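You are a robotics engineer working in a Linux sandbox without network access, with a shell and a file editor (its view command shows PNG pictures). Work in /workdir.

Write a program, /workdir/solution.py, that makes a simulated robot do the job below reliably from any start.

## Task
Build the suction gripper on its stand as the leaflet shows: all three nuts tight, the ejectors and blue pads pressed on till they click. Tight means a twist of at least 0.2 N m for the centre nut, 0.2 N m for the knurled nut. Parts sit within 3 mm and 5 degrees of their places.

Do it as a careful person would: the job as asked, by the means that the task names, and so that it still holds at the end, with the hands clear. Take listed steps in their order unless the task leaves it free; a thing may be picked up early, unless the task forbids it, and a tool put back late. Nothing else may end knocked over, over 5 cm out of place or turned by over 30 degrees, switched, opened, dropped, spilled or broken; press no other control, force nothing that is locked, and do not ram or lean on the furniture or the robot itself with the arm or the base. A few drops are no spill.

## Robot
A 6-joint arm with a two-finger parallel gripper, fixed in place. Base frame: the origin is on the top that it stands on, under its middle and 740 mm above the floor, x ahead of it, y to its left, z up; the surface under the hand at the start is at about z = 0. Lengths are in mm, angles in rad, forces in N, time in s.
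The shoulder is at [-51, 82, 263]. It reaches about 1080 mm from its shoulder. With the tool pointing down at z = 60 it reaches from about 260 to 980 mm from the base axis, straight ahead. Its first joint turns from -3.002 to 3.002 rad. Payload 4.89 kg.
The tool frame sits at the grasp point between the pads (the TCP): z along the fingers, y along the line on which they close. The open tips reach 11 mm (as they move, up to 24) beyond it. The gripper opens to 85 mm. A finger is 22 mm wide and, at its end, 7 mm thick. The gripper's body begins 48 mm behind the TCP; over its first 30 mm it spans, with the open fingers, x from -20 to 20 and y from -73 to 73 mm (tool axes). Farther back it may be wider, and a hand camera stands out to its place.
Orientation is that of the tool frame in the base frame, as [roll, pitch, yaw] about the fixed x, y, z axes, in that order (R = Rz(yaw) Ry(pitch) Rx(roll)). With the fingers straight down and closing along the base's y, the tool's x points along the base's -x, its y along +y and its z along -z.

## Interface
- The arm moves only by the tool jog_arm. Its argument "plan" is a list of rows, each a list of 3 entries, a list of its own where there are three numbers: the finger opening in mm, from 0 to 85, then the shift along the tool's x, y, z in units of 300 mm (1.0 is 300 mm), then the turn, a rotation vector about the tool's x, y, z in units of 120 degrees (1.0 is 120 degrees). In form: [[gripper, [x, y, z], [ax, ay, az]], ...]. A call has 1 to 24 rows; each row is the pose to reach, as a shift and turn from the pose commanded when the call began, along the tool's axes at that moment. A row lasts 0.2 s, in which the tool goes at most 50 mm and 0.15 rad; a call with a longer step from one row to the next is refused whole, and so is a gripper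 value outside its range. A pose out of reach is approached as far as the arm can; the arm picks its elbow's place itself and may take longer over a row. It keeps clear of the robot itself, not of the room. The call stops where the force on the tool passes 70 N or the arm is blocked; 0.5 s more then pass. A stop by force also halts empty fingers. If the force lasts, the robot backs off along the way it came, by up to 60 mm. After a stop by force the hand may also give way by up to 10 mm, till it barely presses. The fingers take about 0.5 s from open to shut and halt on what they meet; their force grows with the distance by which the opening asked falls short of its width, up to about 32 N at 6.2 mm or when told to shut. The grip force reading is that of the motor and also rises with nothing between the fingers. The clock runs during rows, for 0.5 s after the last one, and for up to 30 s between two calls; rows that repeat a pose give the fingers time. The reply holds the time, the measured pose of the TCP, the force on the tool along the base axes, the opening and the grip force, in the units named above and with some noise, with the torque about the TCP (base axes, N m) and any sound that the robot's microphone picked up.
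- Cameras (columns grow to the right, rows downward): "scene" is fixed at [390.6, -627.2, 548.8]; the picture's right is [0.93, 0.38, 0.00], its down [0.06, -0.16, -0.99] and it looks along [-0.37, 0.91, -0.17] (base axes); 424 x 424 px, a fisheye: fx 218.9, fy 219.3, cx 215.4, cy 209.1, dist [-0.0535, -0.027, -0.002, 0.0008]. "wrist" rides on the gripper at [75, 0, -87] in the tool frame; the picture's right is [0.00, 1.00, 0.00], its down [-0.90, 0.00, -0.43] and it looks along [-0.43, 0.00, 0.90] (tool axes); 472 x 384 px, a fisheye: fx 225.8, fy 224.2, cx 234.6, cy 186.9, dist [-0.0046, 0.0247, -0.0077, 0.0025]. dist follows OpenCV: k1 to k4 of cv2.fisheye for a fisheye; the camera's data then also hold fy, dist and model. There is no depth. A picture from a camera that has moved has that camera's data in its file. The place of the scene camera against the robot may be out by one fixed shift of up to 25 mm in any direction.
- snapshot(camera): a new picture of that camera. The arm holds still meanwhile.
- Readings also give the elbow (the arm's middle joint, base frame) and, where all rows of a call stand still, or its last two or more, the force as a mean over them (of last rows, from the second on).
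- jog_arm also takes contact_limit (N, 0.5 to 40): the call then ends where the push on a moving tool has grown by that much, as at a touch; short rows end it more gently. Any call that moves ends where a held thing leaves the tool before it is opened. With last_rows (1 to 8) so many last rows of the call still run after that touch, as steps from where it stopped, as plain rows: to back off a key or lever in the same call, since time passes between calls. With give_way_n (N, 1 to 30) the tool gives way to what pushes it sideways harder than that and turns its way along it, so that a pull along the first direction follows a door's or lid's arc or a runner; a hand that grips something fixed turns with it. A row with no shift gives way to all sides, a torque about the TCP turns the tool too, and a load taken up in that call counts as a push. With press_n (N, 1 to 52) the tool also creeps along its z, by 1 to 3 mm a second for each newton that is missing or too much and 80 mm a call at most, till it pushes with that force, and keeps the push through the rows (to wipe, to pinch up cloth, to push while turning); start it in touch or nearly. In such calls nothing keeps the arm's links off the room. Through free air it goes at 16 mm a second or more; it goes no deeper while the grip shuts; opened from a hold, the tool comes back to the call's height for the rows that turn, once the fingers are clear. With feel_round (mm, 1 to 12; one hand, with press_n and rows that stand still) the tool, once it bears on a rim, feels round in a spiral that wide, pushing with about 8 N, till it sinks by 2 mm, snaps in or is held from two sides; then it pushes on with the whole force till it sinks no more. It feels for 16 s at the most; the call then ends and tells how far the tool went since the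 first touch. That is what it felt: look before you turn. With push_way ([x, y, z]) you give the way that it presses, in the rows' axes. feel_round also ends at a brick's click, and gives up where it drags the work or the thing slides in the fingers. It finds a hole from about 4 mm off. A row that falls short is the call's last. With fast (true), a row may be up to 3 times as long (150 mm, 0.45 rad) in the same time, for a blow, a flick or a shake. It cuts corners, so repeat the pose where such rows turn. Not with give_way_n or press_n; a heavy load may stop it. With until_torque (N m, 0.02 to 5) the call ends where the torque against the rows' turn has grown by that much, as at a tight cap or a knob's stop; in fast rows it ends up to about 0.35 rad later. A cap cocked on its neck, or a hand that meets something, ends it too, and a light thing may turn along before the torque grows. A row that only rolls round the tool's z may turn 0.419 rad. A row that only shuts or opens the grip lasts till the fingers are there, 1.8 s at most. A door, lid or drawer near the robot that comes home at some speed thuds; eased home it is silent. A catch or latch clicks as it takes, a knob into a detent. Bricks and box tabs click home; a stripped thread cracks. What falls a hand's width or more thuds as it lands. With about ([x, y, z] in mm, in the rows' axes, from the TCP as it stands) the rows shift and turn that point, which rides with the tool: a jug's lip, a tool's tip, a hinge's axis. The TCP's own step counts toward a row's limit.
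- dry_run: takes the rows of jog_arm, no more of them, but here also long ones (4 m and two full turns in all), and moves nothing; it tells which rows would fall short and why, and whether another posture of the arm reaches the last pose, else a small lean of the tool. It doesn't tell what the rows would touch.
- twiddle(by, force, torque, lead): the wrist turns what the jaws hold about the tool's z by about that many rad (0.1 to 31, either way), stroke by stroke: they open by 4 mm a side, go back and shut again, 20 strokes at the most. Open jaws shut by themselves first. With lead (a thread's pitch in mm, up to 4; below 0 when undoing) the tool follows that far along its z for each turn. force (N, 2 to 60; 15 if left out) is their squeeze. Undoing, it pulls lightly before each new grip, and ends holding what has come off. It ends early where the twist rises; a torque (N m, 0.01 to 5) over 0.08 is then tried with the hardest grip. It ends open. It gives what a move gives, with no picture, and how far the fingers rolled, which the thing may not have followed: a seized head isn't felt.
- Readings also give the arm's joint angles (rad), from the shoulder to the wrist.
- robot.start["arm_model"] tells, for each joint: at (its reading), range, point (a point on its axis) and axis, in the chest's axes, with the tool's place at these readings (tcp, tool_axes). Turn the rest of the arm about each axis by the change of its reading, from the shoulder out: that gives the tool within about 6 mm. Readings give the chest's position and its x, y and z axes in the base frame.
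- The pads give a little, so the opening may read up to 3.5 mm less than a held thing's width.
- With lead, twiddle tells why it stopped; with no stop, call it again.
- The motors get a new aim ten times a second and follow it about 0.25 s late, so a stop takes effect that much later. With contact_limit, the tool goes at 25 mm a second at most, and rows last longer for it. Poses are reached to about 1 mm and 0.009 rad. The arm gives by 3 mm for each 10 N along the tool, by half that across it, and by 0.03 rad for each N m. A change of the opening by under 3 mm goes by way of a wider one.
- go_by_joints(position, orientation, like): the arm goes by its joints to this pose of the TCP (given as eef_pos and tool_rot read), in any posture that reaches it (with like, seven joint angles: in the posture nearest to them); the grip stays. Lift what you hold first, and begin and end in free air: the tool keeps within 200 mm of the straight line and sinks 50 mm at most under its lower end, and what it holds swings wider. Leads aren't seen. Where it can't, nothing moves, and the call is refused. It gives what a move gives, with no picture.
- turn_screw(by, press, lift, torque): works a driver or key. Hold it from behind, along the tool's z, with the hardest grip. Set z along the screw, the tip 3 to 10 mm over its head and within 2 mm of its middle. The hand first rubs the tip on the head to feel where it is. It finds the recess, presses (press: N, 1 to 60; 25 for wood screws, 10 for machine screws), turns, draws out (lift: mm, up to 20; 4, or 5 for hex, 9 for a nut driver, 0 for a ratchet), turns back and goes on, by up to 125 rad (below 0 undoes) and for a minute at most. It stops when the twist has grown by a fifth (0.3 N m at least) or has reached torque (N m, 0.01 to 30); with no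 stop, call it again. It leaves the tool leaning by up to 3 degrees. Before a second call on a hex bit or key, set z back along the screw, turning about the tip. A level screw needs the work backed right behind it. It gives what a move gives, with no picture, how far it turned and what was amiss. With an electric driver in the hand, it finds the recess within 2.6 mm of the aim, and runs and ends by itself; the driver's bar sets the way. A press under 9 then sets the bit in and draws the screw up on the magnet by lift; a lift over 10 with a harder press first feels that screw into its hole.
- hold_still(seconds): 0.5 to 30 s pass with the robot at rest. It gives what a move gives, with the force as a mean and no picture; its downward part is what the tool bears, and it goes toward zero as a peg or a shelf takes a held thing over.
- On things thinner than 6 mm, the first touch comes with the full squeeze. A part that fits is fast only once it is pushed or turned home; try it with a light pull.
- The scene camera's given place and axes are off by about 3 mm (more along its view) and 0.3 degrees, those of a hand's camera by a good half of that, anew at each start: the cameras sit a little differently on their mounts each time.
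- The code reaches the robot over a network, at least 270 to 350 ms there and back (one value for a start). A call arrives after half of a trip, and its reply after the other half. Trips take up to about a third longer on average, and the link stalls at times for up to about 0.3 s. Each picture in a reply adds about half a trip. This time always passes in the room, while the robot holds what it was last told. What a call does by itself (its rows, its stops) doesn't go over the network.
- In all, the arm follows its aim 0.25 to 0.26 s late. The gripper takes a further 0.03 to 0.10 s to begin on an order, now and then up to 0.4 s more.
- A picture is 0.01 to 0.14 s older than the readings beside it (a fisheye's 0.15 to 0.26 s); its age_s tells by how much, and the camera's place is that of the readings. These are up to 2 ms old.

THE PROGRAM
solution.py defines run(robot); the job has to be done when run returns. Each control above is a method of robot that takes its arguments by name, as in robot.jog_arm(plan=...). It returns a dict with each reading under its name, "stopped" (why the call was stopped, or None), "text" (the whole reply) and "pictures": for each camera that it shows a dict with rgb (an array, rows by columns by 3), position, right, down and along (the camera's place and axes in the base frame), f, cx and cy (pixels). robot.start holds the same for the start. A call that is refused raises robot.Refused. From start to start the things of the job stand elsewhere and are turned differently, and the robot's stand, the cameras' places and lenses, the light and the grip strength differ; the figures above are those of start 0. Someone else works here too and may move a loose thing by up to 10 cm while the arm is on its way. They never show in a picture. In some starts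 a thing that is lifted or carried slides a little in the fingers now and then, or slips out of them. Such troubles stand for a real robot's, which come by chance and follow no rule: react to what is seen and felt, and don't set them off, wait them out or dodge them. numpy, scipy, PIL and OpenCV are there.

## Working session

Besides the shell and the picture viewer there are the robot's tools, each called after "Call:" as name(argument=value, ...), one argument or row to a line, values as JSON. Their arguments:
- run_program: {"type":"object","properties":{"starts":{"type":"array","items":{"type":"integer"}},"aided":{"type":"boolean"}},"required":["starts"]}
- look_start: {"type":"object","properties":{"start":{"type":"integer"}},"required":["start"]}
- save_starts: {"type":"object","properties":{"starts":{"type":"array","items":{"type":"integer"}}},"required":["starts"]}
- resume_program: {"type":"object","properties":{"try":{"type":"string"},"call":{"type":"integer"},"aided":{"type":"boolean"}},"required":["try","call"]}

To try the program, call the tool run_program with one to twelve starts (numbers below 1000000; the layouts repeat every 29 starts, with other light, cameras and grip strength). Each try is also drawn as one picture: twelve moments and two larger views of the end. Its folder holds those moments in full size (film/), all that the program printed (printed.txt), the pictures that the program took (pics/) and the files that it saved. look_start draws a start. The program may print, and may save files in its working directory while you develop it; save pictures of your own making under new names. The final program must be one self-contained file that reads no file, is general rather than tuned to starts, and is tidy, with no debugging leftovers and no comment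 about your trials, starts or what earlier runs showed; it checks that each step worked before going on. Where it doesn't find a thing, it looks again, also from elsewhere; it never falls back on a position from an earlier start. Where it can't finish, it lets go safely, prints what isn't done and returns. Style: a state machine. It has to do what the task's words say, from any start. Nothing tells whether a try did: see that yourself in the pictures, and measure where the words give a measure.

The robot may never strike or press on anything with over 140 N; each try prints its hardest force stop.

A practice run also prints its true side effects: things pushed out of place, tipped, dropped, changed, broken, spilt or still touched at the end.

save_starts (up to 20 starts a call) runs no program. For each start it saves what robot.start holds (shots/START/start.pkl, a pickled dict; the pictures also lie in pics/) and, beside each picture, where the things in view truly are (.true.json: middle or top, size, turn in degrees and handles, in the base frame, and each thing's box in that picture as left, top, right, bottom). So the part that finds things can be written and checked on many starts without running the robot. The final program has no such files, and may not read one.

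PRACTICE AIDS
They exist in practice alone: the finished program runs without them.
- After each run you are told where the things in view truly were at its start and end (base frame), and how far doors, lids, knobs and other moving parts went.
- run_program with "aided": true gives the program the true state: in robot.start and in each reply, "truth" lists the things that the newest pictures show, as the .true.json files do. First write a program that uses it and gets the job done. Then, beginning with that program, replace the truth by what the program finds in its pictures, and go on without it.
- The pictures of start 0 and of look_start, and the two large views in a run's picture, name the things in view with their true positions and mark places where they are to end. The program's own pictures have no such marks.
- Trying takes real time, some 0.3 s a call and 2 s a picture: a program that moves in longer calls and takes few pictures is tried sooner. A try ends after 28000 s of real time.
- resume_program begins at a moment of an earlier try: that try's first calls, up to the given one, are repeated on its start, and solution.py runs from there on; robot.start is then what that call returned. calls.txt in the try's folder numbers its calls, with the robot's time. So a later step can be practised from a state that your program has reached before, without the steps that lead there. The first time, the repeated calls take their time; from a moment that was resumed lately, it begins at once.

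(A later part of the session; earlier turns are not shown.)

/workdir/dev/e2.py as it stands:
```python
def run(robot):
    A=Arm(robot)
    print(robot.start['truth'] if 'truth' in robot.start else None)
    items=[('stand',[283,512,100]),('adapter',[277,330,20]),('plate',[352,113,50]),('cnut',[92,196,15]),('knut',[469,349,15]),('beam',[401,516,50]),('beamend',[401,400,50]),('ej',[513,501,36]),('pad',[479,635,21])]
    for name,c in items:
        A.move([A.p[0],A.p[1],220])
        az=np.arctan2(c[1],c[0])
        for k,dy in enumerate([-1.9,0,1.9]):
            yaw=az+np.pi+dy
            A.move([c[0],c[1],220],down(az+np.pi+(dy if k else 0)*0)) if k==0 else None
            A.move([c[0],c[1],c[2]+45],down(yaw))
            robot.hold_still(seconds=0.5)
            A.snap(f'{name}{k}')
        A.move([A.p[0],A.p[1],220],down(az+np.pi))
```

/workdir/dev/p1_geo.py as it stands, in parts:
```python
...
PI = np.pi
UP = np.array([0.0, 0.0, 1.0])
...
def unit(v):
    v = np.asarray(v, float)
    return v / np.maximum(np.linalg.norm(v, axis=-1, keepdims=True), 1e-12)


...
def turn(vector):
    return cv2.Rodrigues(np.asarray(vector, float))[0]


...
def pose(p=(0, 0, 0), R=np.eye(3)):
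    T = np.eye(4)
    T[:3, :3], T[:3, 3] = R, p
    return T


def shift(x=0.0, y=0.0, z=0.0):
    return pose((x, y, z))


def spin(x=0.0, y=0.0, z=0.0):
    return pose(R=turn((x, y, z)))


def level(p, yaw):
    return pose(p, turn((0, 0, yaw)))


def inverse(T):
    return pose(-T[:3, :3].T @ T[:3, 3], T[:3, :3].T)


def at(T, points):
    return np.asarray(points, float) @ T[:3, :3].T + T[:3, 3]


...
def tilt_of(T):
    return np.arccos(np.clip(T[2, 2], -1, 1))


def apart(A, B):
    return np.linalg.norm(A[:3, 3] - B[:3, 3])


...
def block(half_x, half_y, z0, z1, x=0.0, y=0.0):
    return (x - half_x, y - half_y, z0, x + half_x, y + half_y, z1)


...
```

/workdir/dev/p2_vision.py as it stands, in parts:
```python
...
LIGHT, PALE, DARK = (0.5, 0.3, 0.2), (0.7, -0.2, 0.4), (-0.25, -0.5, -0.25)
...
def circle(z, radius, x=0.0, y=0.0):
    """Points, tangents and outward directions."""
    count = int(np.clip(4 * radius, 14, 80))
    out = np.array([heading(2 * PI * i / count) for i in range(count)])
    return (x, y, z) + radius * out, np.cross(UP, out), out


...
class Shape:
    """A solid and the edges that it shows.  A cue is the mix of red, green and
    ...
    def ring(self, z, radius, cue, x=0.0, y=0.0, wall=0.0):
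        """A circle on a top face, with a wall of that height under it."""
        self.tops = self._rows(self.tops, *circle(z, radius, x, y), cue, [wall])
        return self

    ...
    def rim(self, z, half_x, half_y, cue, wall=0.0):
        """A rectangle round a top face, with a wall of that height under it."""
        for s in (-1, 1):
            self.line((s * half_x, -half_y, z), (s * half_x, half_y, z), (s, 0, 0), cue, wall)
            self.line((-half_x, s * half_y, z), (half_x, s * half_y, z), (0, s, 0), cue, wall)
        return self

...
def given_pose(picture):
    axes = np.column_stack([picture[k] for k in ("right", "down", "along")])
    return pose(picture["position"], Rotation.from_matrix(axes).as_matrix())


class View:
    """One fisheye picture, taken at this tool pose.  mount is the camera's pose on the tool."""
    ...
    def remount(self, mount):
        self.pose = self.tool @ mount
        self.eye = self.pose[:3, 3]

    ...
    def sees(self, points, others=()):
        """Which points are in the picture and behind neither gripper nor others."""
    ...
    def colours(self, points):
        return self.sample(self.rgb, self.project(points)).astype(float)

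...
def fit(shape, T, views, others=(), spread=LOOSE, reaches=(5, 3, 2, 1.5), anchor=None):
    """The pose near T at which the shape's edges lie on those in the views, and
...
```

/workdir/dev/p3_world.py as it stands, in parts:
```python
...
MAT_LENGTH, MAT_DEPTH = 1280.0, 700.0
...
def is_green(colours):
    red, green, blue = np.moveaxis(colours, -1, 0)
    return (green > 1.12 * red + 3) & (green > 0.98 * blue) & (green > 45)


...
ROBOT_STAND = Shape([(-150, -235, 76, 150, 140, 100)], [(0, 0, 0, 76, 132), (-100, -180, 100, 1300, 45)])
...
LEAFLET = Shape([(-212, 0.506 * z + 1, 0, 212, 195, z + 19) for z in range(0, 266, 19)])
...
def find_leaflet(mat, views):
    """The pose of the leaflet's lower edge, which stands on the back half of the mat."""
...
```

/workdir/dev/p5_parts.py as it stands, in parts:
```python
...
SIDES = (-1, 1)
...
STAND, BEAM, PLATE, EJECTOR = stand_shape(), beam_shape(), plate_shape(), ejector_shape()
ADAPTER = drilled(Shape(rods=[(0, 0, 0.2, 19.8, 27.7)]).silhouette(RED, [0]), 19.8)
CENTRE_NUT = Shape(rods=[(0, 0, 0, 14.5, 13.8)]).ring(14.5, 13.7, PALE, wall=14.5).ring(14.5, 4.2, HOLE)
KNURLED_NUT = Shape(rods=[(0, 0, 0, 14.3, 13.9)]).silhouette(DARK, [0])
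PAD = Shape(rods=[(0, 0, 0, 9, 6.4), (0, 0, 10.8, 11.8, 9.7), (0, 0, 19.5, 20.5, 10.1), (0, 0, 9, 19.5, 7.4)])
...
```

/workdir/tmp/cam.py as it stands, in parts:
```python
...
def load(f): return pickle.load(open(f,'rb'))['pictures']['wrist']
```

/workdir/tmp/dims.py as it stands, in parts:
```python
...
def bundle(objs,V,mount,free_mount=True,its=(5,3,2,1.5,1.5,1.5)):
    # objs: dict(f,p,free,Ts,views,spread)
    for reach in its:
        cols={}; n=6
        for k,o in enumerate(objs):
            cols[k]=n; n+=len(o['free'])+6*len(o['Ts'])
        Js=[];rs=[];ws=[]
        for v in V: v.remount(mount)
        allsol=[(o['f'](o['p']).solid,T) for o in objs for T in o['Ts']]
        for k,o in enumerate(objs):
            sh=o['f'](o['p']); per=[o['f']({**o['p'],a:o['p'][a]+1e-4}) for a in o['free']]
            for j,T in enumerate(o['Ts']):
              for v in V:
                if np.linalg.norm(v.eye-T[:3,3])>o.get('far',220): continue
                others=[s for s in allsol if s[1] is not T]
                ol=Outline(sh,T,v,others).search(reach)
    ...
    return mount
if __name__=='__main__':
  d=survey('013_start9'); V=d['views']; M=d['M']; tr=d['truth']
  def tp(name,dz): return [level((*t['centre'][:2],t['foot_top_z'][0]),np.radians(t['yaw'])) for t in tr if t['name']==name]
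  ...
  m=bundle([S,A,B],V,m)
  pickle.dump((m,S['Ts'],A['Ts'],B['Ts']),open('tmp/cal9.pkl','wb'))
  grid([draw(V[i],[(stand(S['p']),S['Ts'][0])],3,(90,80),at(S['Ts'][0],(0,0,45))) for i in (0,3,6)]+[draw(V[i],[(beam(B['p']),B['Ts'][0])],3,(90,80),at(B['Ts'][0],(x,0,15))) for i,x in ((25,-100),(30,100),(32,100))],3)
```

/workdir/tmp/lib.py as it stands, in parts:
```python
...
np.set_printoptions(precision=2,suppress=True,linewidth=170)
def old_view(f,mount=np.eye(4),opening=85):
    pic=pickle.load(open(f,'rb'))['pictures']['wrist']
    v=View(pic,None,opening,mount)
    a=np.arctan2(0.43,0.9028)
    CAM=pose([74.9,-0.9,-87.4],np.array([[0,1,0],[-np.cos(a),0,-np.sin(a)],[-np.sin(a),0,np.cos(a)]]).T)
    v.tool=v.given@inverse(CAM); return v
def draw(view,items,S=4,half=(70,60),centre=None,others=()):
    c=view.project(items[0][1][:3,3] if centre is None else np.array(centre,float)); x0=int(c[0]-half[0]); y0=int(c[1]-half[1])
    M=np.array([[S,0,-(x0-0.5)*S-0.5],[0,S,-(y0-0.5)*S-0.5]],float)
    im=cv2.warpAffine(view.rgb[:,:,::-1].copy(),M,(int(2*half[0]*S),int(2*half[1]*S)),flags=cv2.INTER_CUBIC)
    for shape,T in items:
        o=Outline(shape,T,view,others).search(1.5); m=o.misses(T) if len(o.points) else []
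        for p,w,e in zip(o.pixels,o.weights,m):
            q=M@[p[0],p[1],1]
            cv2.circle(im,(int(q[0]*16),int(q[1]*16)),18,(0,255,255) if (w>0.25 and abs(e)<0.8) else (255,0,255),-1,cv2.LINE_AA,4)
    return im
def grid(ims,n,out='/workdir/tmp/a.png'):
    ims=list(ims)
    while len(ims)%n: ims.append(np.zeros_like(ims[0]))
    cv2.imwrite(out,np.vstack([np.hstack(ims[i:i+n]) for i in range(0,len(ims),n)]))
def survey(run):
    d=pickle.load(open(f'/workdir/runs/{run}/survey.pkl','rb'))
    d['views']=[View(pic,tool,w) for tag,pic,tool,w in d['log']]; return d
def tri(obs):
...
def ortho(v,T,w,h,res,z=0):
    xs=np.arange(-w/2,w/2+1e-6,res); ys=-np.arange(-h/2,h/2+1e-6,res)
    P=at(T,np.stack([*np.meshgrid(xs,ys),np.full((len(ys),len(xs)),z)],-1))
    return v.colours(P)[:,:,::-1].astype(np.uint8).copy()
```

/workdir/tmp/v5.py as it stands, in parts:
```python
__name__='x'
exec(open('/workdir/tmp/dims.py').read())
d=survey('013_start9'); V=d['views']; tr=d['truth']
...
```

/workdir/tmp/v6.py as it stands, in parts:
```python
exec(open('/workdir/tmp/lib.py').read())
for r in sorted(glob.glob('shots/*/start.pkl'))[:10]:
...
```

```bash
cd /workdir && cat runs/008_start1/printed.txt | cut -c1-110; tail -8 dev/e2.py; head -50 runs/007_start1/printed.txt | cut -c1-140
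```

```text
a          [-0.3 -0.7  1.7] [-0.19 -2.84 -1.31 -4.26  0.39 -0.46]
down       [ 1.7 -1.2  1. ] [-4.63 -2.6   0.49 -1.68 -1.53 -2.9 ]
rest       [ 1.6 -1.2  1.2] [-4.23 -3.6   1.77  0.53 -0.98 -2.5 ]
rest       [ 1.6 -1.2  1.2] [-4.23 -3.6   1.77  0.53 -0.98 -2.5 ]
still      [ 1.6 -1.2  1.2] [-4.23 -3.6   1.77  0.53 -0.98 -2.5 ]
(0,0,30)   [ 0.1 -1.1 -0.7] [-2.13 -1.25  4.12  3.31 -1.53 -0.4 ]
(0,0,-30)  [ 0.5 -0.1 -0.4] [-1.05 -0.85  3.64  7.08 -0.42  0.67]
(10,0,0)   [ 0.19  0.18 -1.  ] [-0.53  0.9   2.62  5.89 -0.96  1.2 ]
(-10,0,0)  [-0.2  0.1 -1.4] [-0.29  1.57  2.34  4.36 -1.53  1.44]
(0,10,0)   [-0.52 -0.09 -1.1 ] [1.2  0.38 3.37 5.48 1.16 2.93]
(0,-10,0)  [-1.1  0.5  0.2] [ 0.9  -1.69  2.49  3.73 -2.89  2.62]
(0,0,30)   [ 0.8 -0.3  0.3] [-1.99 -1.26  1.54  2.64 -0.98 -0.26]
(0,0,-30)  [-0.6  0.   0.2] [ 0.45 -1.79  2.45  3.03 -0.97  2.17]
(10,0,0)   [-0.91 -0.42 -0.3 ] [ 0.44 -2.2   4.47  4.64 -0.96  2.17]
(-10,0,0)  [ 0.9 -0.2  0. ] [-2.02 -0.61  1.52  3.27 -0.98 -0.29]
(0,10,0)   [ 0.38  0.21 -0.3 ] [-0.75  0.14  1.45  3.97 -0.93  0.97]
(0,-10,0)  [ 0.6  0.1 -0.1] [-1.22 -0.14  1.21  3.43 -0.98  0.5 ]
x+.3       [0.84 0.38 0.8 ] [-1.26 -0.61 -0.92  0.84 -0.98  0.46]
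x+.3       [-0.11  0.55  0.8 ] [ 0.37 -1.09 -0.28  0.99 -0.97  2.09]
x+.3       [0.23 0.73 0.8 ] [ 0.06 -0.45 -1.13  0.79 -0.97  1.79]
x+.3       [0.37 0.91 0.8 ] [ 0.05  0.02 -1.74  0.65 -0.97  1.78]
x+.3       [-0.19  0.38  0.6 ] [ 0.28 -1.22  0.49  1.63 -0.97  2.  ]
x+.3       [0.16 0.46 0.5 ] [-0.15 -0.64  0.03  1.76 -0.97  1.58]
x+.3       [0.4  0.63 0.5 ] [-0.3  -0.08 -0.69  1.59 -0.97  1.42]
x+.3       [-0.36 -0.19  0.7 ] [-0.13 -2.64  2.02  1.75 -0.97  1.6 ]
y+.3       [-0.18 -0.43  0.6 ] [-0.68 -2.83  2.58  2.11 -0.97  1.05]
y+.3       [0.09 0.33 0.3 ] [-0.21 -0.68  0.7   2.38 -0.97  1.52]
y+.3       [0.37 0.08 0.4 ] [-0.9  -1.06  0.89  2.19 -0.97  0.82]
y+.3       [ 0.55 -0.16  0.4 ] [-1.45 -1.39  1.31  2.29 -0.97  0.28]
y+.3       [-0.38 -0.4   0.6 ] [-0.34 -2.94  2.72  2.15 -0.96  1.38]
y+.3       [-0.1  -0.65  0.6 ] [-1.04 -3.18  3.04  2.23 -0.96  0.69]
y+.3       [0.08 0.11 0.4 ] [-0.43 -1.26  1.14  2.26 -0.96  1.3 ]
y+.3       [ 0.25 -0.13  0.5 ] [-0.97 -1.72  1.45  2.09 -0.96  0.76]
z+5        [ 0.25 -0.13  0.4 ] [-0.97 -1.58  1.58  2.37 -0.96  0.76]
z+5        [ 0.15 -0.03  0.2 ] [-0.7  -1.18  1.69  2.87 -0.96  1.02]
z+5        [ 0.05 -0.03  0.8 ] [-0.55 -2.13  1.09  1.33 -0.96  1.17]
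z+5        [-0.45  0.47  0.4 ] [ 0.77 -1.    0.84  2.21 -0.96  2.5 ]
z+5        [ 0.75  0.57 -0.4 ] [-0.91  1.4   0.12  3.89 -0.96  0.82]
z+5        [-0.15  0.47  0.9 ] [ 0.32 -1.52 -0.04  0.81 -0.96  2.05]
dither     [-0.15 -0.43 -0.1 ] [-0.72 -1.68  3.41  4.09 -0.97 -0.99]
dither     [-0.25  0.17  0.1 ] [ 0.39 -0.12 -0.12 -0.12 -0.39  0.11]
dither     [-0.45 -0.03 -0.2 ] [ 1.07 -0.59  2.04  3.25  0.96  2.8 ]
rz         [-0.25  0.17  0.5 ] [ 1.02 -1.14  0.55  1.25  1.   -0.25]
rz         [-0.35  0.17  0.  ] [ 1.8   0.65 -1.21 -1.54  2.36  5.71]
rz         [-0.35  0.27  0.3 ] [ 1.56  0.62 -2.46 -3.83  1.6   6.48]
        az=np.arctan2(c[1],c[0])
        for k,dy in enumerate([-1.9,0,1.9]):
            yaw=az+np.pi+dy
            A.move([c[0],c[1],220],down(az+np.pi+(dy if k else 0)*0)) if k==0 else None
            A.move([c[0],c[1],c[2]+45],down(yaw))
            robot.hold_still(seconds=0.5)
            A.snap(f'{name}{k}')
        A.move([A.p[0],A.p[1],220],down(az+np.pi))
big [-0.33  0.63  1.1  -3.57  7.01 -5.26] [-0.6 -0.2  0.8] 5.4
rest [-0.41  0.57  1.1  -3.57  7.01 -5.26] [-0.16 -0.15 -0.13] 6.7
rest [-0.41  0.57  1.1  -3.57  7.01 -5.26] [ 0.14 -0.31 -0.11] 8.1
rest [-0.41  0.57  1.1  -3.57  7.01 -5.26] [ 0.14 -0.04 -0.02] 9.4
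corr [ 0.4  -0.21  0.    1.6  -2.    3.73] [0.5 0.  0.4] 10.4
corr [ 0.56  1.27  0.    1.6  -2.    3.73] [ 0.4 -0.5 -0.4] 11.4
corr [ 0.2  -0.1   0.1   1.59 -2.   -5.27] [ 0.8  0.  -1. ] 12.4
corr [ 0.04 -0.22  0.2  -3.6   4.99  3.73] [-0.4 -0.2  1.2] 13.5
rest [ 0.3   0.1   0.1  -1.6   3.    1.73] [-0.08 -0.29  0.31] 14.8
down40 [-0.22 -0.04  1.5  -1.59  5.   -0.27] [-0.5  0.2  0.1] 15.8
rest [-0.3  -0.1   1.3  -1.6   3.    1.73] [0.09 0.02 0.03] 17.1
corr [ 0.45  0.57 -0.8   3.57 -4.02 -9.27] [-0.3  0.7 -0.6] 18.2
rest [ 0.45  0.57 -0.7   3.58 -4.01 -7.27] [0.04 0.17 0.39] 19.5
down20slow [ 0.03  0.64 -1.2  -1.6   5.    1.73] [-1.2 -0.1 -0.4] 21.3
rest [ 0.03  0.64 -1.4  -1.6   4.    1.73] [-0.09 -0.23  0.05] 22.6
down20cl [-0.1  -1.06 -0.4  -2.59 -3.    1.72] [ 0.   0.5 -0.2] 24.3
rest [-0.07 -0.92 -0.5  -2.59 -3.    1.72] [ 0.04 -0.11 -0.03] 25.6
x.5 [ 0.57 -0.46  0.9  -2.59 -3.    1.72] [0.2 0.7 0.3] 26.6
x.5 [-0.16 -0.13 -0.1   4.59  2.    1.72] [-0.1 -0.1 -0.9] 27.6
x.5 [ 0.01  0.48 -0.2   4.59  2.    1.72] [-1.   0.7 -0.6] 28.7
rz [-0.77 -0.32 -0.1  -1.61 -2.99 -8.28] [-0.9 -0.2  0.3] 29.7
rz1 [ 0.13  0.36 -0.5  -3.6   3.    1.92] [-0.4 -0.3 -0.1] 32.1
rest [ 0.19  0.23 -0.1  -3.59  4.   -1.08] [-0.08  0.05  0.04] 33.4
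70 70.4 0.1 34.6
grip [ 0.19  0.23  0.   -3.59  4.   -1.08] [-0.22  0.19 -0.04] 34.6
stopped in row 7: the force on the tool changed by as much as was asked; the commanded pose now lies on the row's line, as far along as the 
24.1 [ 0.17 -0.02  0.73]
back [-0.2  -1.32 -0.01  0.    0.    0.  ] [-0.2  0.4  0.3] 40.4
40 40.0 0.0 41.6
grip [ 0.11 -1.03  0.2  -3.59  4.   -1.08] [-0.2  -0.08 -0.05] 41.6
stopped in row 2: the force on the tool changed by as much as was asked; the commanded pose now lies on the row's line, as far along as the 
30.3 [-0.17 -0.23  0.55]
back [-0.19 -1.    0.3   0.    0.    0.  ] [-0.4 -0.7 -0.2] 46.3
20 20.2 0.1 47.5
grip [-0.1  -1.81  0.6  -3.59  4.    0.92] [-0.17 -0.16 -0.03] 47.5
stopped in row 3: the force on the tool changed by as much as was asked; the commanded pose now lies on the row's line, as far along as the 
32.3 [-0.02  0.4   0.23]
back [-0.04 -0.1   1.1   0.    0.    0.  ] [ 0.4  0.6 -0.4] 52.2
0 0.0 18.4 53.4
grip [-0.13 -1.91  1.2  -3.59  4.    0.92] [-0.02 -0.01 -0.15] 53.4
stopped in row 2: the force on the tool changed by as much as was asked; the commanded pose now lies on the row's line, as far along as the 
32.2 [-0.13  0.06  0.28]
back [-0.28  0.65  1.4  -0.99  0.01 -2.  ] [-0.1  0.1  0.1] 58.0
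time_s: 58.0
eef_pos: [248.7, 717.8, 67.4]
tool_rot: [3.137, -0.004, 2.761]
wrist_force: [-0.1, 0.1, 0.1]
moment: [0.01, 0.02, -0.01]
width: 0.0
grip_force: 18.3
```

```bash
cd /workdir
python3 - <<'E'
s=open('/workdir/tmp/lib.py').read()
a=s.index('def old_view'); b=s.index('def draw(')
s=s[:a]+'''_a=np.arctan2(0.431,0.9023); NOM=pose([75,0,-87.25],np.array([[0,1,0],[-np.cos(_a),0,-np.sin(_a)],[-np.sin(_a),0,np.cos(_a)]]).T)
RUNS=sorted([r.split('/')[-2] for r in glob.glob('/workdir/runs/01[012]*/survey.pkl')],key=lambda s:int(s.split('start')[1]))
'''+s[b:]
s=s.replace("[View(pic,tool,w) for","[View(pic,given_pose(pic)@inverse(NOM),NOM,w) for")
open('/workdir/tmp/lib.py','w').write(s)
E
cat > tmp/v7.py <<'E'
exec(open('/workdir/tmp/lib.py').read())
import collections
C=collections.defaultdict(list)
P={'flange adapter':[('red',(8,10,20)),('red',(-8,-10,20))],'suction pad':[('pad',(0,0,20.5))],'knurled nut':[('black',(9,0,14)),('black',(-9,0,14))],'centre nut':[('silver',(9,0,14.5)),('silver',(-9,0,14.5))],
 'vacuum ejector':[('cap',(0,0,35.5)),('navy',(0,6,14)),('ring',(13,3,29))],'pad plate':[('plate',(0,25,8)),('plate',(0,-25,8)),('brass',(17,51,33))],'cross beam':[('beam',(35,0,12)),('beam',(-88,8,12))]}
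mats=[]
for r in RUNS:
    d=survey(r); M=d['M']
    g=at(M,np.stack([*np.meshgrid(np.arange(-600,600,20),np.arange(-330,100,20)),np.zeros((22,60))],-1).reshape(-1,3))
    for v in d['views'][4:]:
        p=g[(np.linalg.norm(g-v.eye,axis=1)<1.5*v.eye[2])]; c=v.colours(p[v.sees(p)]); c=c[is_green(c)]; ref=np.median(c,0); mats.append(ref)
        f=lambda c:np.log((c+6)/(ref+6))
        C['mat']+=list(f(c[::20]))
        for nm,q in (('fix',(-322,-80,4)),('fix',(314,-82,8))):
            q=at(M,[q])
            if np.linalg.norm(q-v.eye)<1.3*v.eye[2] and v.sees(q)[0]: C[nm].append(f(v.colours(q)[0]))
        for t in d['truth']:
            if t['name'] not in P or t['tilt']>4: continue
            T=level((*t['centre'][:2],t['centre'][2]-t['size'][2]/2),np.radians(t['yaw']))
            for nm,q in P[t['name']]:
                q=at(T,[q])
                if np.linalg.norm(q-v.eye)<1.3*v.eye[2] and v.sees(q)[0]: C[nm].append(f(v.colours(q)[0]))
print(np.percentile(mats,[0,10,50,90,100],axis=0))
for k,c in C.items():
    c=np.array(c); x=np.c_[c[:,0]-c[:,1],c[:,2]-c[:,1],c[:,1]]
    print(k.ljust(7),len(c),*[f'{n} {np.percentile(x[:,i],[3,15,50,85,97])}' for i,n in enumerate(('r-g','b-g','g'))])
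E
python3 tmp/v7.py
```

```text
[[ 87.  123.  100. ]
 [106.  154.  130. ]
 [125.  173.  150. ]
 [147.1 198.  177.1]
 [172.  228.  202. ]]
mat     5041 r-g [-0.06 -0.03  0.    0.05  0.09] b-g [-0.04 -0.02  0.    0.03  0.05] g [-0.48 -0.1   0.    0.08  0.14]
fix     217 r-g [0.25 0.28 0.31 0.33 0.34] b-g [0.1  0.11 0.14 0.15 0.16] g [-0.71 -0.61 -0.41 -0.31 -0.25]
red     192 r-g [0.66 0.86 1.38 1.66 1.71] b-g [0.   0.02 0.05 0.09 0.12] g [-1.42 -1.33 -0.88 -0.26 -0.11]
plate   228 r-g [0.25 0.26 0.31 0.34 0.37] b-g [0.08 0.1  0.13 0.17 0.18] g [0.15 0.22 0.28 0.34 0.38]
brass   114 r-g [0.29 0.34 0.41 0.48 0.53] b-g [-0.72 -0.58 -0.37 -0.21 -0.07] g [-0.54 -0.36 -0.07  0.12  0.27]
silver  172 r-g [0.23 0.26 0.31 0.35 0.37] b-g [0.07 0.08 0.11 0.15 0.19] g [-0.12  0.06  0.22  0.34  0.39]
beam    117 r-g [0.27 0.29 0.32 0.36 0.37] b-g [0.1  0.12 0.15 0.2  0.22] g [0.04 0.1  0.21 0.28 0.36]
cap     202 r-g [0.24 0.29 0.32 0.35 0.37] b-g [0.07 0.09 0.12 0.16 0.19] g [0.11 0.22 0.27 0.34 0.39]
navy    204 r-g [0.1  0.19 0.26 0.32 0.35] b-g [0.06 0.11 0.17 0.33 0.56] g [-1.26 -0.97 -0.53 -0.    0.32]
ring    208 r-g [-0.05  0.    0.12  0.23  0.27] b-g [0.13 0.32 0.55 0.77 0.89] g [-1.06 -0.86 -0.57 -0.2   0.  ]
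pad     850 r-g [-0.43 -0.37 -0.29 -0.21 -0.15] b-g [0.44 0.5  0.57 0.65 0.72] g [-0.48 -0.37 -0.25 -0.16 -0.09]
black   365 r-g [0.04 0.22 0.29 0.33 0.36] b-g [0.03 0.13 0.2  0.23 0.26] g [-1.45 -1.3  -0.99 -0.67  0.09]
```

```bash
cd /workdir && cat > dev/p6_find.py <<'E'


# ------------------------------------------------------------ finding things

def ramp(x, low, high):
    return np.clip((x - low) / (high - low), 0, 1)


def paints(colours, mat_colour):
    """How far each colour belongs to each paint, judged against the mat in the same picture."""
    red, level_, blue = np.moveaxis(np.log((colours + 6) / (mat_colour + 6)), -1, 0)
    red, blue = red - level_, blue - level_
    grey = ramp(red, 0.10, 0.22) * ramp(red, 0.6, 0.45) * ramp(blue, -0.08, 0.02) * ramp(blue, 0.45, 0.3)
    return {"red": ramp(red, 0.5, 0.75),
            "blue": ramp(blue, 0.25, 0.42) * ramp(red, 0.0, -0.12),
            "navy": ramp(blue, 0.25, 0.45) * ramp(red, -0.12, -0.02),
            "white": grey * ramp(level_, -0.25, 0.0),
            "grey": grey * ramp(level_, 0.05, -0.15),
            "black": ramp(level_, -0.55, -0.85) * ramp(red, 0.6, 0.45) * ramp(blue, 0.5, 0.35)}


class Chart:
    """The mat from above, in cells, as some views show it."""
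    CELL = 2.5

    def __init__(self, mat, views, others):
        self.mat, self.layers = mat, []
        xs, ys = (np.arange(-size / 2, size / 2, self.CELL) for size in (MAT_LENGTH, MAT_DEPTH + 20))
        self.cells = np.stack([*np.meshgrid(xs, ys), np.zeros((len(ys), len(xs)))], -1)
        coarse = at(mat, self.cells[2::4, 2::4] + 15 * UP)
        for view in views:
            sight = view.eye - coarse
            weight = ramp(unit(sight)[..., 2], 0.5, 1.0) ** 2 / (sight ** 2).sum(-1) * 1e5
            near = weight > 0
            weight[near] *= view.sees(coarse[near], others)
            colours = view.colours(coarse[weight > 0] - 15 * UP)
            if is_green(colours).sum() > 30:
                weight = cv2.resize(cv2.erode(weight, np.ones((3, 3))), self.cells.shape[1::-1])
                self.layers.append((view, weight, np.median(colours[is_green(colours)], axis=0)))

    def painted(self, paint, height):
        total, weights = np.zeros((2, *self.cells.shape[:2]))
        for view, weight, mat_colour in self.layers:
            seen = weight > 0
            colours = view.colours(at(self.mat, self.cells[seen] + height * UP))
            total[seen] += weight[seen] * paints(colours, mat_colour)[paint]
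            weights += weight
        return (total / np.maximum(weights, 0.01)).astype(np.float32)

    def patches(self, paint, height, half, count):
        """Poses of the best patches of that paint and half size, as (score, pose)."""
        image = self.painted(paint, height)
        size = int((np.hypot(*half) + 10) / self.CELL)
        offsets = np.mgrid[-size:size + 1, -size:size + 1][::-1].transpose(1, 2, 0) * self.CELL
        yaws = [0.0] if half[0] == half[1] else np.arange(0, PI, min(0.2, 8 / max(half)))
        scores = []
        for yaw in yaws:
            local = np.abs(offsets @ turn((0, 0, yaw))[:2, :2])
            beyond = np.linalg.norm(local, axis=2) - half[0] if len(yaws) == 1 else (local - half).max(2)
            inside, border = beyond < 0, (beyond > 3) & (beyond < 10)
            kernel = inside / inside.sum() - 0.7 * border / border.sum()
            scores.append(cv2.filter2D(image, -1, kernel.astype(np.float32), borderType=cv2.BORDER_CONSTANT))
        best, turns = np.max(scores, axis=0), np.argmax(scores, axis=0)
        found = []
        for _ in range(count):
            _, score, _, (column, row) = cv2.minMaxLoc(best)
            found.append((score, self.mat @ level(self.cells[row, column], yaws[turns[row, column]])))
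            cv2.circle(best, (column, row), int(max(15, 1.2 * min(half)) / self.CELL), -1, -1)
        return found
E
cat > tmp/v8.py <<'E'
exec(open('/workdir/tmp/lib.py').read())
import time
ims=[]
for r in ('012_start20','011_start8'):
    d=survey(r); t=time.time()
    C=Chart(d['M'],d['views'][3:],[(LEAFLET.solid,d['L']),(ROBOT_STAND.solid,np.eye(4))]); print(time.time()-t)
    a=np.dstack([C.painted('blue',22),C.painted('white',18),C.painted('red',20)]); b=np.dstack([C.painted('navy',29),C.painted('grey',6),C.painted('black',12)]); print(time.time()-t)
    ims+=[cv2.resize((x[::-1]*255).astype(np.uint8),None,fx=1.7,fy=1.7) for x in (a,b)]
grid(ims,2)
E
python3 tmp/v8.py
```

```text
0.9233088493347168
2.479473352432251
0.6928572654724121
1.8000972270965576
```

View /workdir/tmp/a.png

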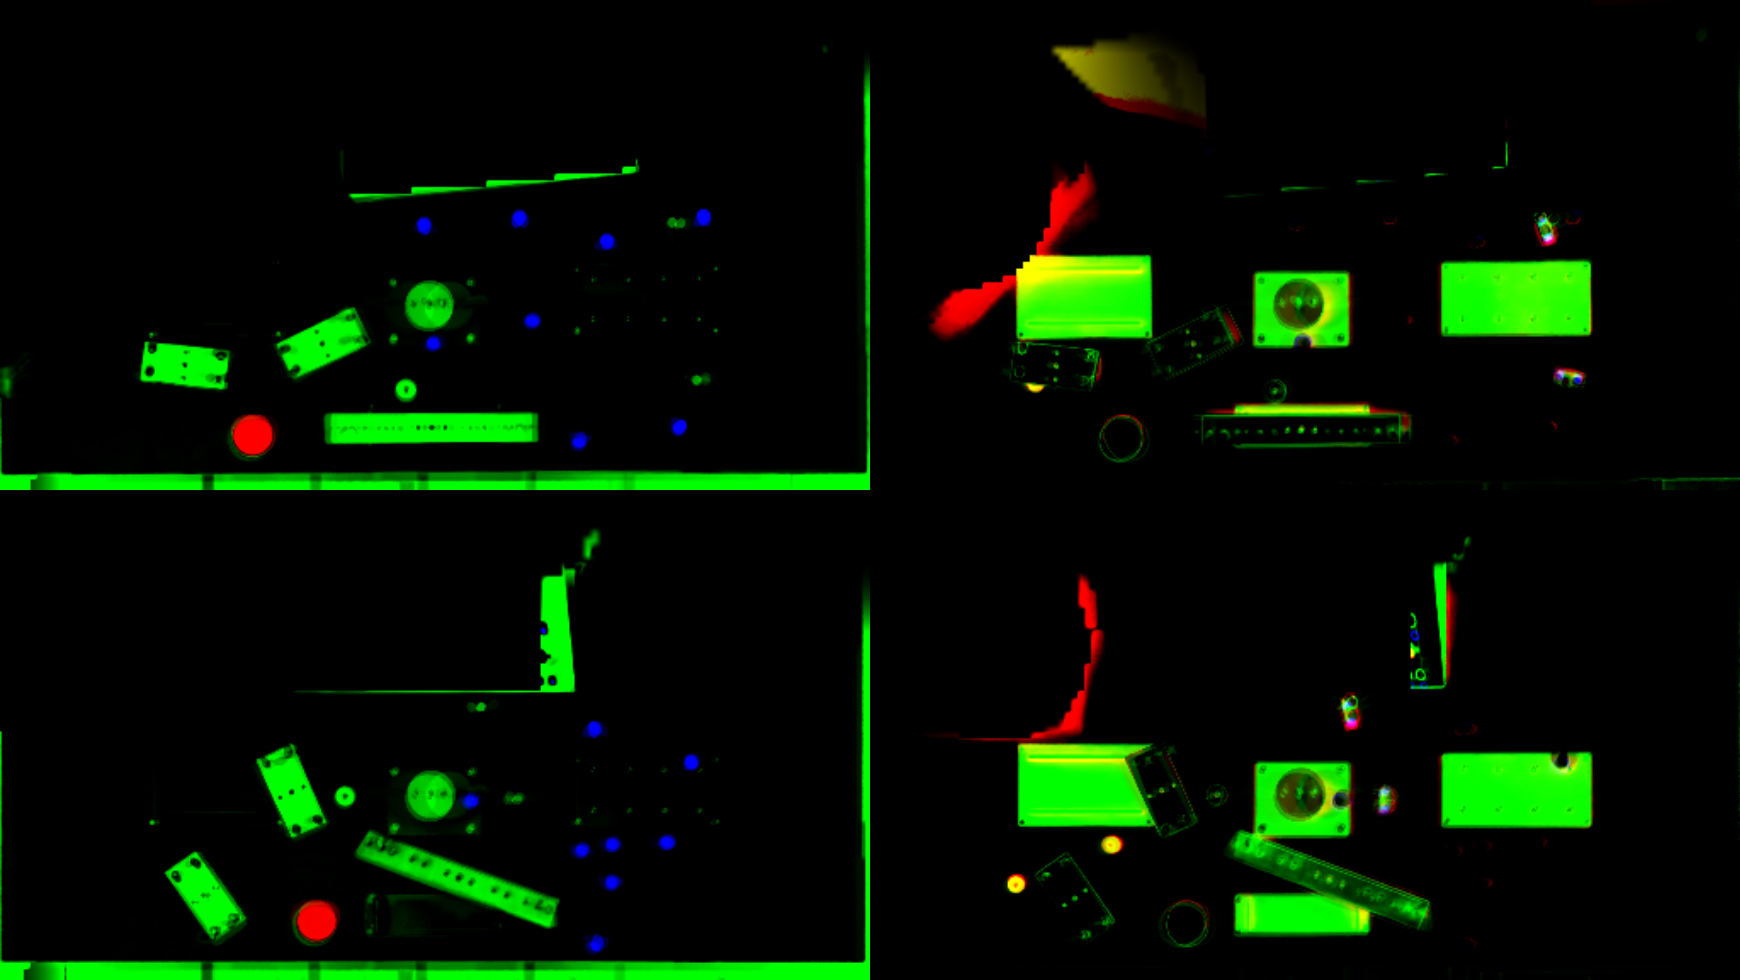

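```bash
cd /workdir && cat > tmp/v9.py <<'E'
__name__='x'
exec(open('/workdir/tmp/dims.py').read().replace("v.remount(mount)","v.remount(NOM@mount)"))
d=survey('013_start9'); V=d['views']+survey('011_start9')['views'][3:]; M=d['M']
m=pickle.load(open('tmp/cal9.pkl','rb'))[0]
for v in V: v.remount(NOM@m)
def tray(p):
    s=Shape([block(p['hx'],p['hy'],0,p['h'])]).rim(p['h'],p['hx'],p['hy'],DARK,wall=p['h'])
    for x in (-1,1):
        for y in (-1,1): s.ring(p['h']+0.7,p['rs'],LIGHT,x*p['xs'],y*p['ys'])
    return s
FL=[30,30,1e-3,1e-5,1e-5,0.3]
O=[dict(name=n,f=tray,p=p,free=[],Ts=[M@shift(*c)],spread=FL,far=480) for n,p,c in [('rack',dict(hx=99,hy=61,h=4,rs=2.7,xs=93,ys=55),(-322,-80)),('rest',dict(hx=99,hy=29.5,h=4,rs=2.7,xs=93,ys=24),(0,-266)),('tray',dict(hx=109,hy=54,h=8,rs=2.7,xs=102,ys=47),(314,-82))]]
bundle(O,V,m,False,(8,5,3,2))
for o in O: o['free']=[k for k in o['p'] if k!='h']
bundle(O,V,m,False)
ims=[]
for o in O:
    T=o['Ts'][0]; print(at(inverse(M),T[:3,3]))
    v=min(V[-11:],key=lambda v:np.linalg.norm(v.eye-T[:3,3])+1e3*(not v.sees(T[None,:3,3])[0]))
    ims.append(cv2.resize(ortho(v,T,260,160,0.5,4 if o['name']!='tray' else 8),None,fx=1,fy=1))
    ims.append(cv2.resize(ortho(v,T,260,160,0.5,16),None,fx=1,fy=1))
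grid(ims,2)
E
python3 tmp/v9.py
```

```text
rms 0.5123294887514037 mount [ 0.89  1.39 -5.15 -0.1  -0.13  0.07]
rack {} [([308.73, 17.96, 0.04], np.float64(45.01), np.float64(0.0))]
rest {} [([668.95, 110.32, 0.03], np.float64(44.88), np.float64(0.0))]
tray {} [([760.77, 463.27, 0.02], np.float64(45.02), np.float64(0.0))]
rms 0.39157139317859324 mount [ 0.89  1.39 -5.15 -0.09 -0.14  0.08]
rack {'hx': 99.97, 'hy': 61.94, 'rs': 2.9, 'xs': 93.23, 'ys': 55.12} [([308.4, 17.38, 0.04], np.float64(45.13), np.float64(0.0))]
rest {'hx': 99.3, 'hy': 29.77, 'rs': 2.94, 'xs': 93.06, 'ys': 22.68} [([668.91, 110.4, 0.03], np.float64(44.99), np.float64(0.0))]
tray {'hx': 109.43, 'hy': 54.82, 'rs': 3.01, 'xs': 102.03, 'ys': 46.89} [([761.02, 463.36, 0.02], np.float64(45.03), np.float64(0.0))]
[-316.39  -81.53   -0.  ]
[   4.28 -270.71   -0.  ]
[319.01 -86.29  -0.  ]
```

View /workdir/tmp/a.png

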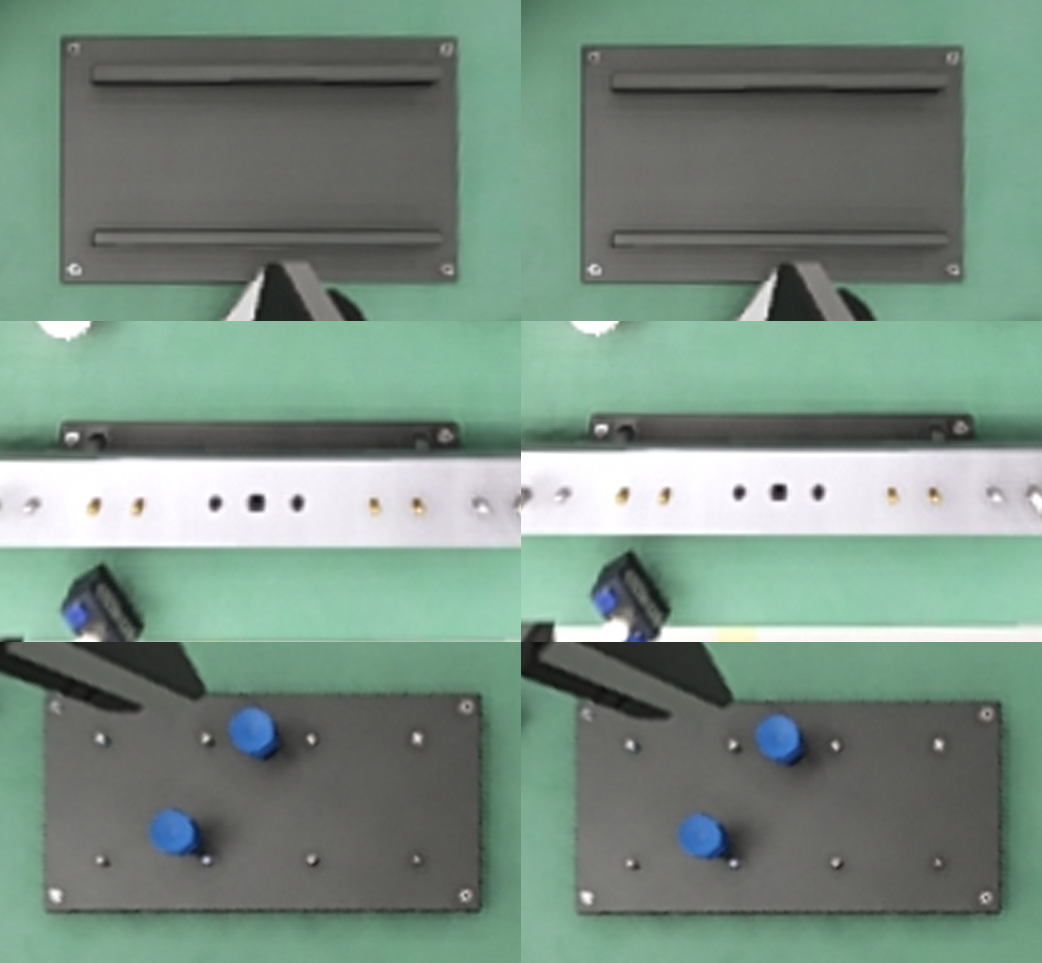

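```bash
cd /workdir && cat >> dev/p5_parts.py <<'E'


def tray_shape(half_x, half_y, height, boxes):
    shape = Shape([block(half_x, half_y, 0, height), *boxes]).rim(height, half_x, half_y, DARK, wall=height)
    for sx, sy in itertools.product(SIDES, SIDES):
        shape.ring(height + 0.7, 2.9, LIGHT, sx * (half_x - 7), sy * (half_y - 7.3))
    return shape


PLATE_RACK = tray_shape(100, 62, 4, [block(87, 4, 4, 16, y=s * 40) for s in SIDES])
BEAM_REST = tray_shape(99.7, 30, 4, [block(4, 26, 4, 16, x=s * 80) for s in SIDES])
PAD_TRAY = tray_shape(109.4, 54.7, 8, [block(2.2, 2.2, 8, 13, x, s * 30) for x in (-78, -26, 26, 78) for s in SIDES])


def lying(height, lift, roll=0.0, pitch=0.0, turns=1, period=2 * PI):
    """Poses of a thing that is rolled and pitched about the point at that height
    on its axis, with this point at lift above the mat, in so many turns."""
    return [level((0, 0, lift), period * i / turns) @ spin(y=pitch) @ spin(x=roll) @ shift(z=-height)
            for i in range(turns)]


class Kind:
    """A sort of thing.  It shows as a patch of paint of that half size and height,
    and lies in about one of the poses of usual or, more rarely, of odd."""

    def __init__(self, name, shape, paint, half, height, usual=(np.eye(4),), odd=(), count=1, play=(0.1, 1e-4)):
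        self.name, self.shape, self.count = name, shape, count
        self.paint, self.half, self.height, self.usual, self.odd = paint, half, height, usual, odd
        self.spread = np.array([15, 15, play[0], play[1], play[1], 0.3])


STANDS = Kind("stand", STAND, "plain", (70, 55), 12)
TRAYS = [Kind("plate rack", PLATE_RACK, "grey", (100, 62), 5), Kind("pad tray", PAD_TRAY, "grey", (109, 55), 8),
         Kind("beam rest", BEAM_REST, "plain", (100, 30), 5)]
BEAMS = Kind("cross beam", BEAM, "white", (150, 20), 22, play=(15, 0.3), usual=[
    T for lift, roll, pitch in [(12, 0, 0), (28, 0, 0), (25, 0, 0.1), (25, 0, -0.1), (24, 0.3, 0), (24, -0.3, 0),
                                (24, 0.6, 0), (24, -0.6, 0)] for T in lying(12, lift, roll, pitch)])
PLATES = Kind("pad plate", PLATE, "white", (28, 62), 14, count=2, play=(10, 0.3), usual=[
    T for lift, roll, pitch in [(8, 0, 0), (22, 0, 0), (18, 0.2, 0), (18, -0.2, 0), (18, 0, 0.3), (18, 0, -0.3)]
    for T in lying(8, lift, roll, pitch)])
ADAPTERS = Kind("flange adapter", ADAPTER, "red", (27, 27), 19, lying(0, 0, turns=8, period=PI), play=(6, 0.05))
CENTRE_NUTS = Kind("centre nut", CENTRE_NUT, "white", (13, 13), 14, play=(5, 0.05))
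KNURLED_NUTS = Kind("knurled nut", KNURLED_NUT, "black", (13, 13), 11, count=2, play=(5, 0.05))
EJECTORS = Kind("ejector", EJECTOR, "navy", (16, 16), 29, lying(0, 0, turns=8, period=PI),
                lying(15, 9, roll=PI / 2, turns=16), count=2, play=(5, 0.05))
PADS = Kind("pad", PAD, "blue", (10, 10), 20, lying(0, 0) + lying(0, 8),
            lying(10, 10.5, roll=PI) + lying(11, 9.5, roll=1.4, turns=10), count=8, play=(5, 0.05))
PARTS = [BEAMS, PLATES, ADAPTERS, PADS, EJECTORS, KNURLED_NUTS, CENTRE_NUTS]
E
python3 - <<'E'
s=open('/workdir/dev/p6_find.py').read()
s=s.replace('''            "white": grey''','''            "plain": grey,
            "white": grey''').replace("ramp(level_, -0.55, -0.85) * ramp(red, 0.6, 0.45)","ramp(level_, -0.55, -0.85) * ramp(red, 0.05, 0.15) * ramp(red, 0.6, 0.45)")
s=s.replace("self.CELL) for size in (MAT_LENGTH, MAT_DEPTH + 20))","self.CELL) for size in (MAT_LENGTH, MAT_DEPTH))")
s+='''

def best_views(point, views, others, count):
    seeing = [view for view in views if view.sees(point[None], others)[0]]
    return sorted(seeing, key=lambda v: np.linalg.norm(v.eye - point) / max(unit(v.eye - point)[2], 0.1))[:count]


def identify(kind, seed, views, others):
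    """The pose in which a thing of this kind best fits the views near the seed, and how well."""
    others = [(solid, T) for solid, T in others if apart(T, seed) < solid.radius + kind.shape.solid.radius + 60]
    views = best_views(seed[:3, 3] + (kind.height + 15) * UP, views, [], 4)
    if not views:
        return seed, 0.0
    reach = np.clip(max(kind.half) * 0.4, 4, 9) * views[0].focal[0] / np.linalg.norm(views[0].eye - seed[:3, 3])
    best = (seed, 0.0)
    for guesses, handicap in ((kind.usual, 0.0), (kind.odd, 0.06)):
        for guess in guesses:
            spread = kind.spread if not handicap else (8, 8, 8, 0.15, 0.15, 0.15)
            T, score = fit(kind.shape, seed @ guess, views[:3], others, spread, (1.3 * reach + 1, 0.7 * reach + 1, 2))
            if score - handicap > best[1]:
                best = (T, score - handicap)
        if best[1] > 0.9:
            break
    return fit(kind.shape, best[0], views, others, np.maximum(kind.spread, 0.02 * kind.spread[2]), (2, 1.5))
'''
open('/workdir/dev/p6_find.py','w').write(s)
E
cat > tmp/det.py <<'E'
exec(open('/workdir/tmp/lib.py').read())
import time
NAME={'ejector':'vacuum ejector','pad':'suction pad'}
MID={'cross beam':17.5,'pad plate':21,'flange adapter':10,'centre nut':7.2,'knurled nut':7.2,'ejector':18,'pad':10.3}
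def one(r):
    d=survey(r); t0=time.time(); V=d['views'][3:]; M=d['M']; out=[]
    L,q=find_leaflet(M,V[:6])
    fixed=[(LEAFLET.solid,L),(ROBOT_STAND.solid,np.eye(4))]
    C=Chart(M,V,fixed); found=[]; others=[]
    for kind in [STANDS]+PARTS[:2]+TRAYS+PARTS[2:]:
        for sc,seed in C.patches(kind.paint,kind.height,kind.half,kind.count+2):
            if sc<0.08: continue
            T,q=identify(kind,seed,V,others)
            tr=[t for t in d['truth'] if t['name']==NAME.get(kind.name,kind.name)]
            if tr:
                c=at(T,(0,0,MID[kind.name])); t=min(tr,key=lambda t:np.linalg.norm(c-t['centre'])); e=c-t['centre']
                ok=np.linalg.norm(e)<6 and abs(np.degrees(tilt_of(T))-t['tilt'])<12
                near=np.linalg.norm(seed[:2,3]-t['centre'][:2])<20
            else: e=at(inverse(M),T[:3,3]); ok=near=None; t={'tilt':0}
            out.append((r,kind.name,sc,q,ok,near,e,np.degrees(tilt_of(T)),t['tilt'],T))
            if q>0.55: others.append((kind.shape.solid,T))
    print(r,round(time.time()-t0,1),end='; ',flush=True); return out
if __name__=='__main__':
    import multiprocessing as mp
    with mp.Pool(2) as p: R=sum(p.map(one,RUNS if len(sys.argv)<2 else [r for r in RUNS if r.split('start')[1] in sys.argv[1:]]),[])
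    pickle.dump(R,open('/workdir/tmp/det.pkl','wb')); print()
    for k in PARTS:
        g=[x for x in R if x[1]==k.name and x[4]]; b=[x for x in R if x[1]==k.name and not x[4]]
        print(k.name,len(g),'seed',np.percentile([x[2] for x in g],[0,5,50]),'q',np.percentile([x[3] for x in g],[0,5,50]),'sd',np.std([x[6] for x in g],axis=0),'mean',np.mean([x[6] for x in g],axis=0),'| false q',np.sort([x[3] for x in b])[-4:],'seed',np.sort([x[2] for x in b])[-4:])
        for x in b:
            if x[5] and x[2]>0.2: print('    MISS',x[0],round(x[2],2),round(x[3],2),x[6],round(x[7]),x[8])
    for k in [STANDS]+TRAYS:
        b=[max([x for x in R if x[1]==k.name and x[0]==r],key=lambda x:x[3]) for r in set(x[0] for x in R)]
        print(k.name,np.sort([x[3] for x in b])[[0,1,2,len(b)//2]],np.min([x[6] for x in b],0),np.max([x[6] for x in b],0))
E
export OMP_NUM_THREADS=1 OPENBLAS_NUM_THREADS=1; time python3 tmp/det.py
```

```text
011_start5 54.7; 010_start0 58.7; 011_start1 62.4; 010_start6 67.7; 011_start2 56.2; 011_start7 62.8; 011_start4 63.9; 011_start8 65.0; 011_start9 63.2; 011_start14 59.8; 011_start10 52.8; 011_start15 47.6; 010_start11 53.8; 012_start16 58.6; 011_start12 55.1; 012_start17 57.2; 012_start18 52.9; 012_start22 58.7; 
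Still running in the background as job /tmp/bash_jobs.1000/1ac74bce4171 (pid 3111).
```

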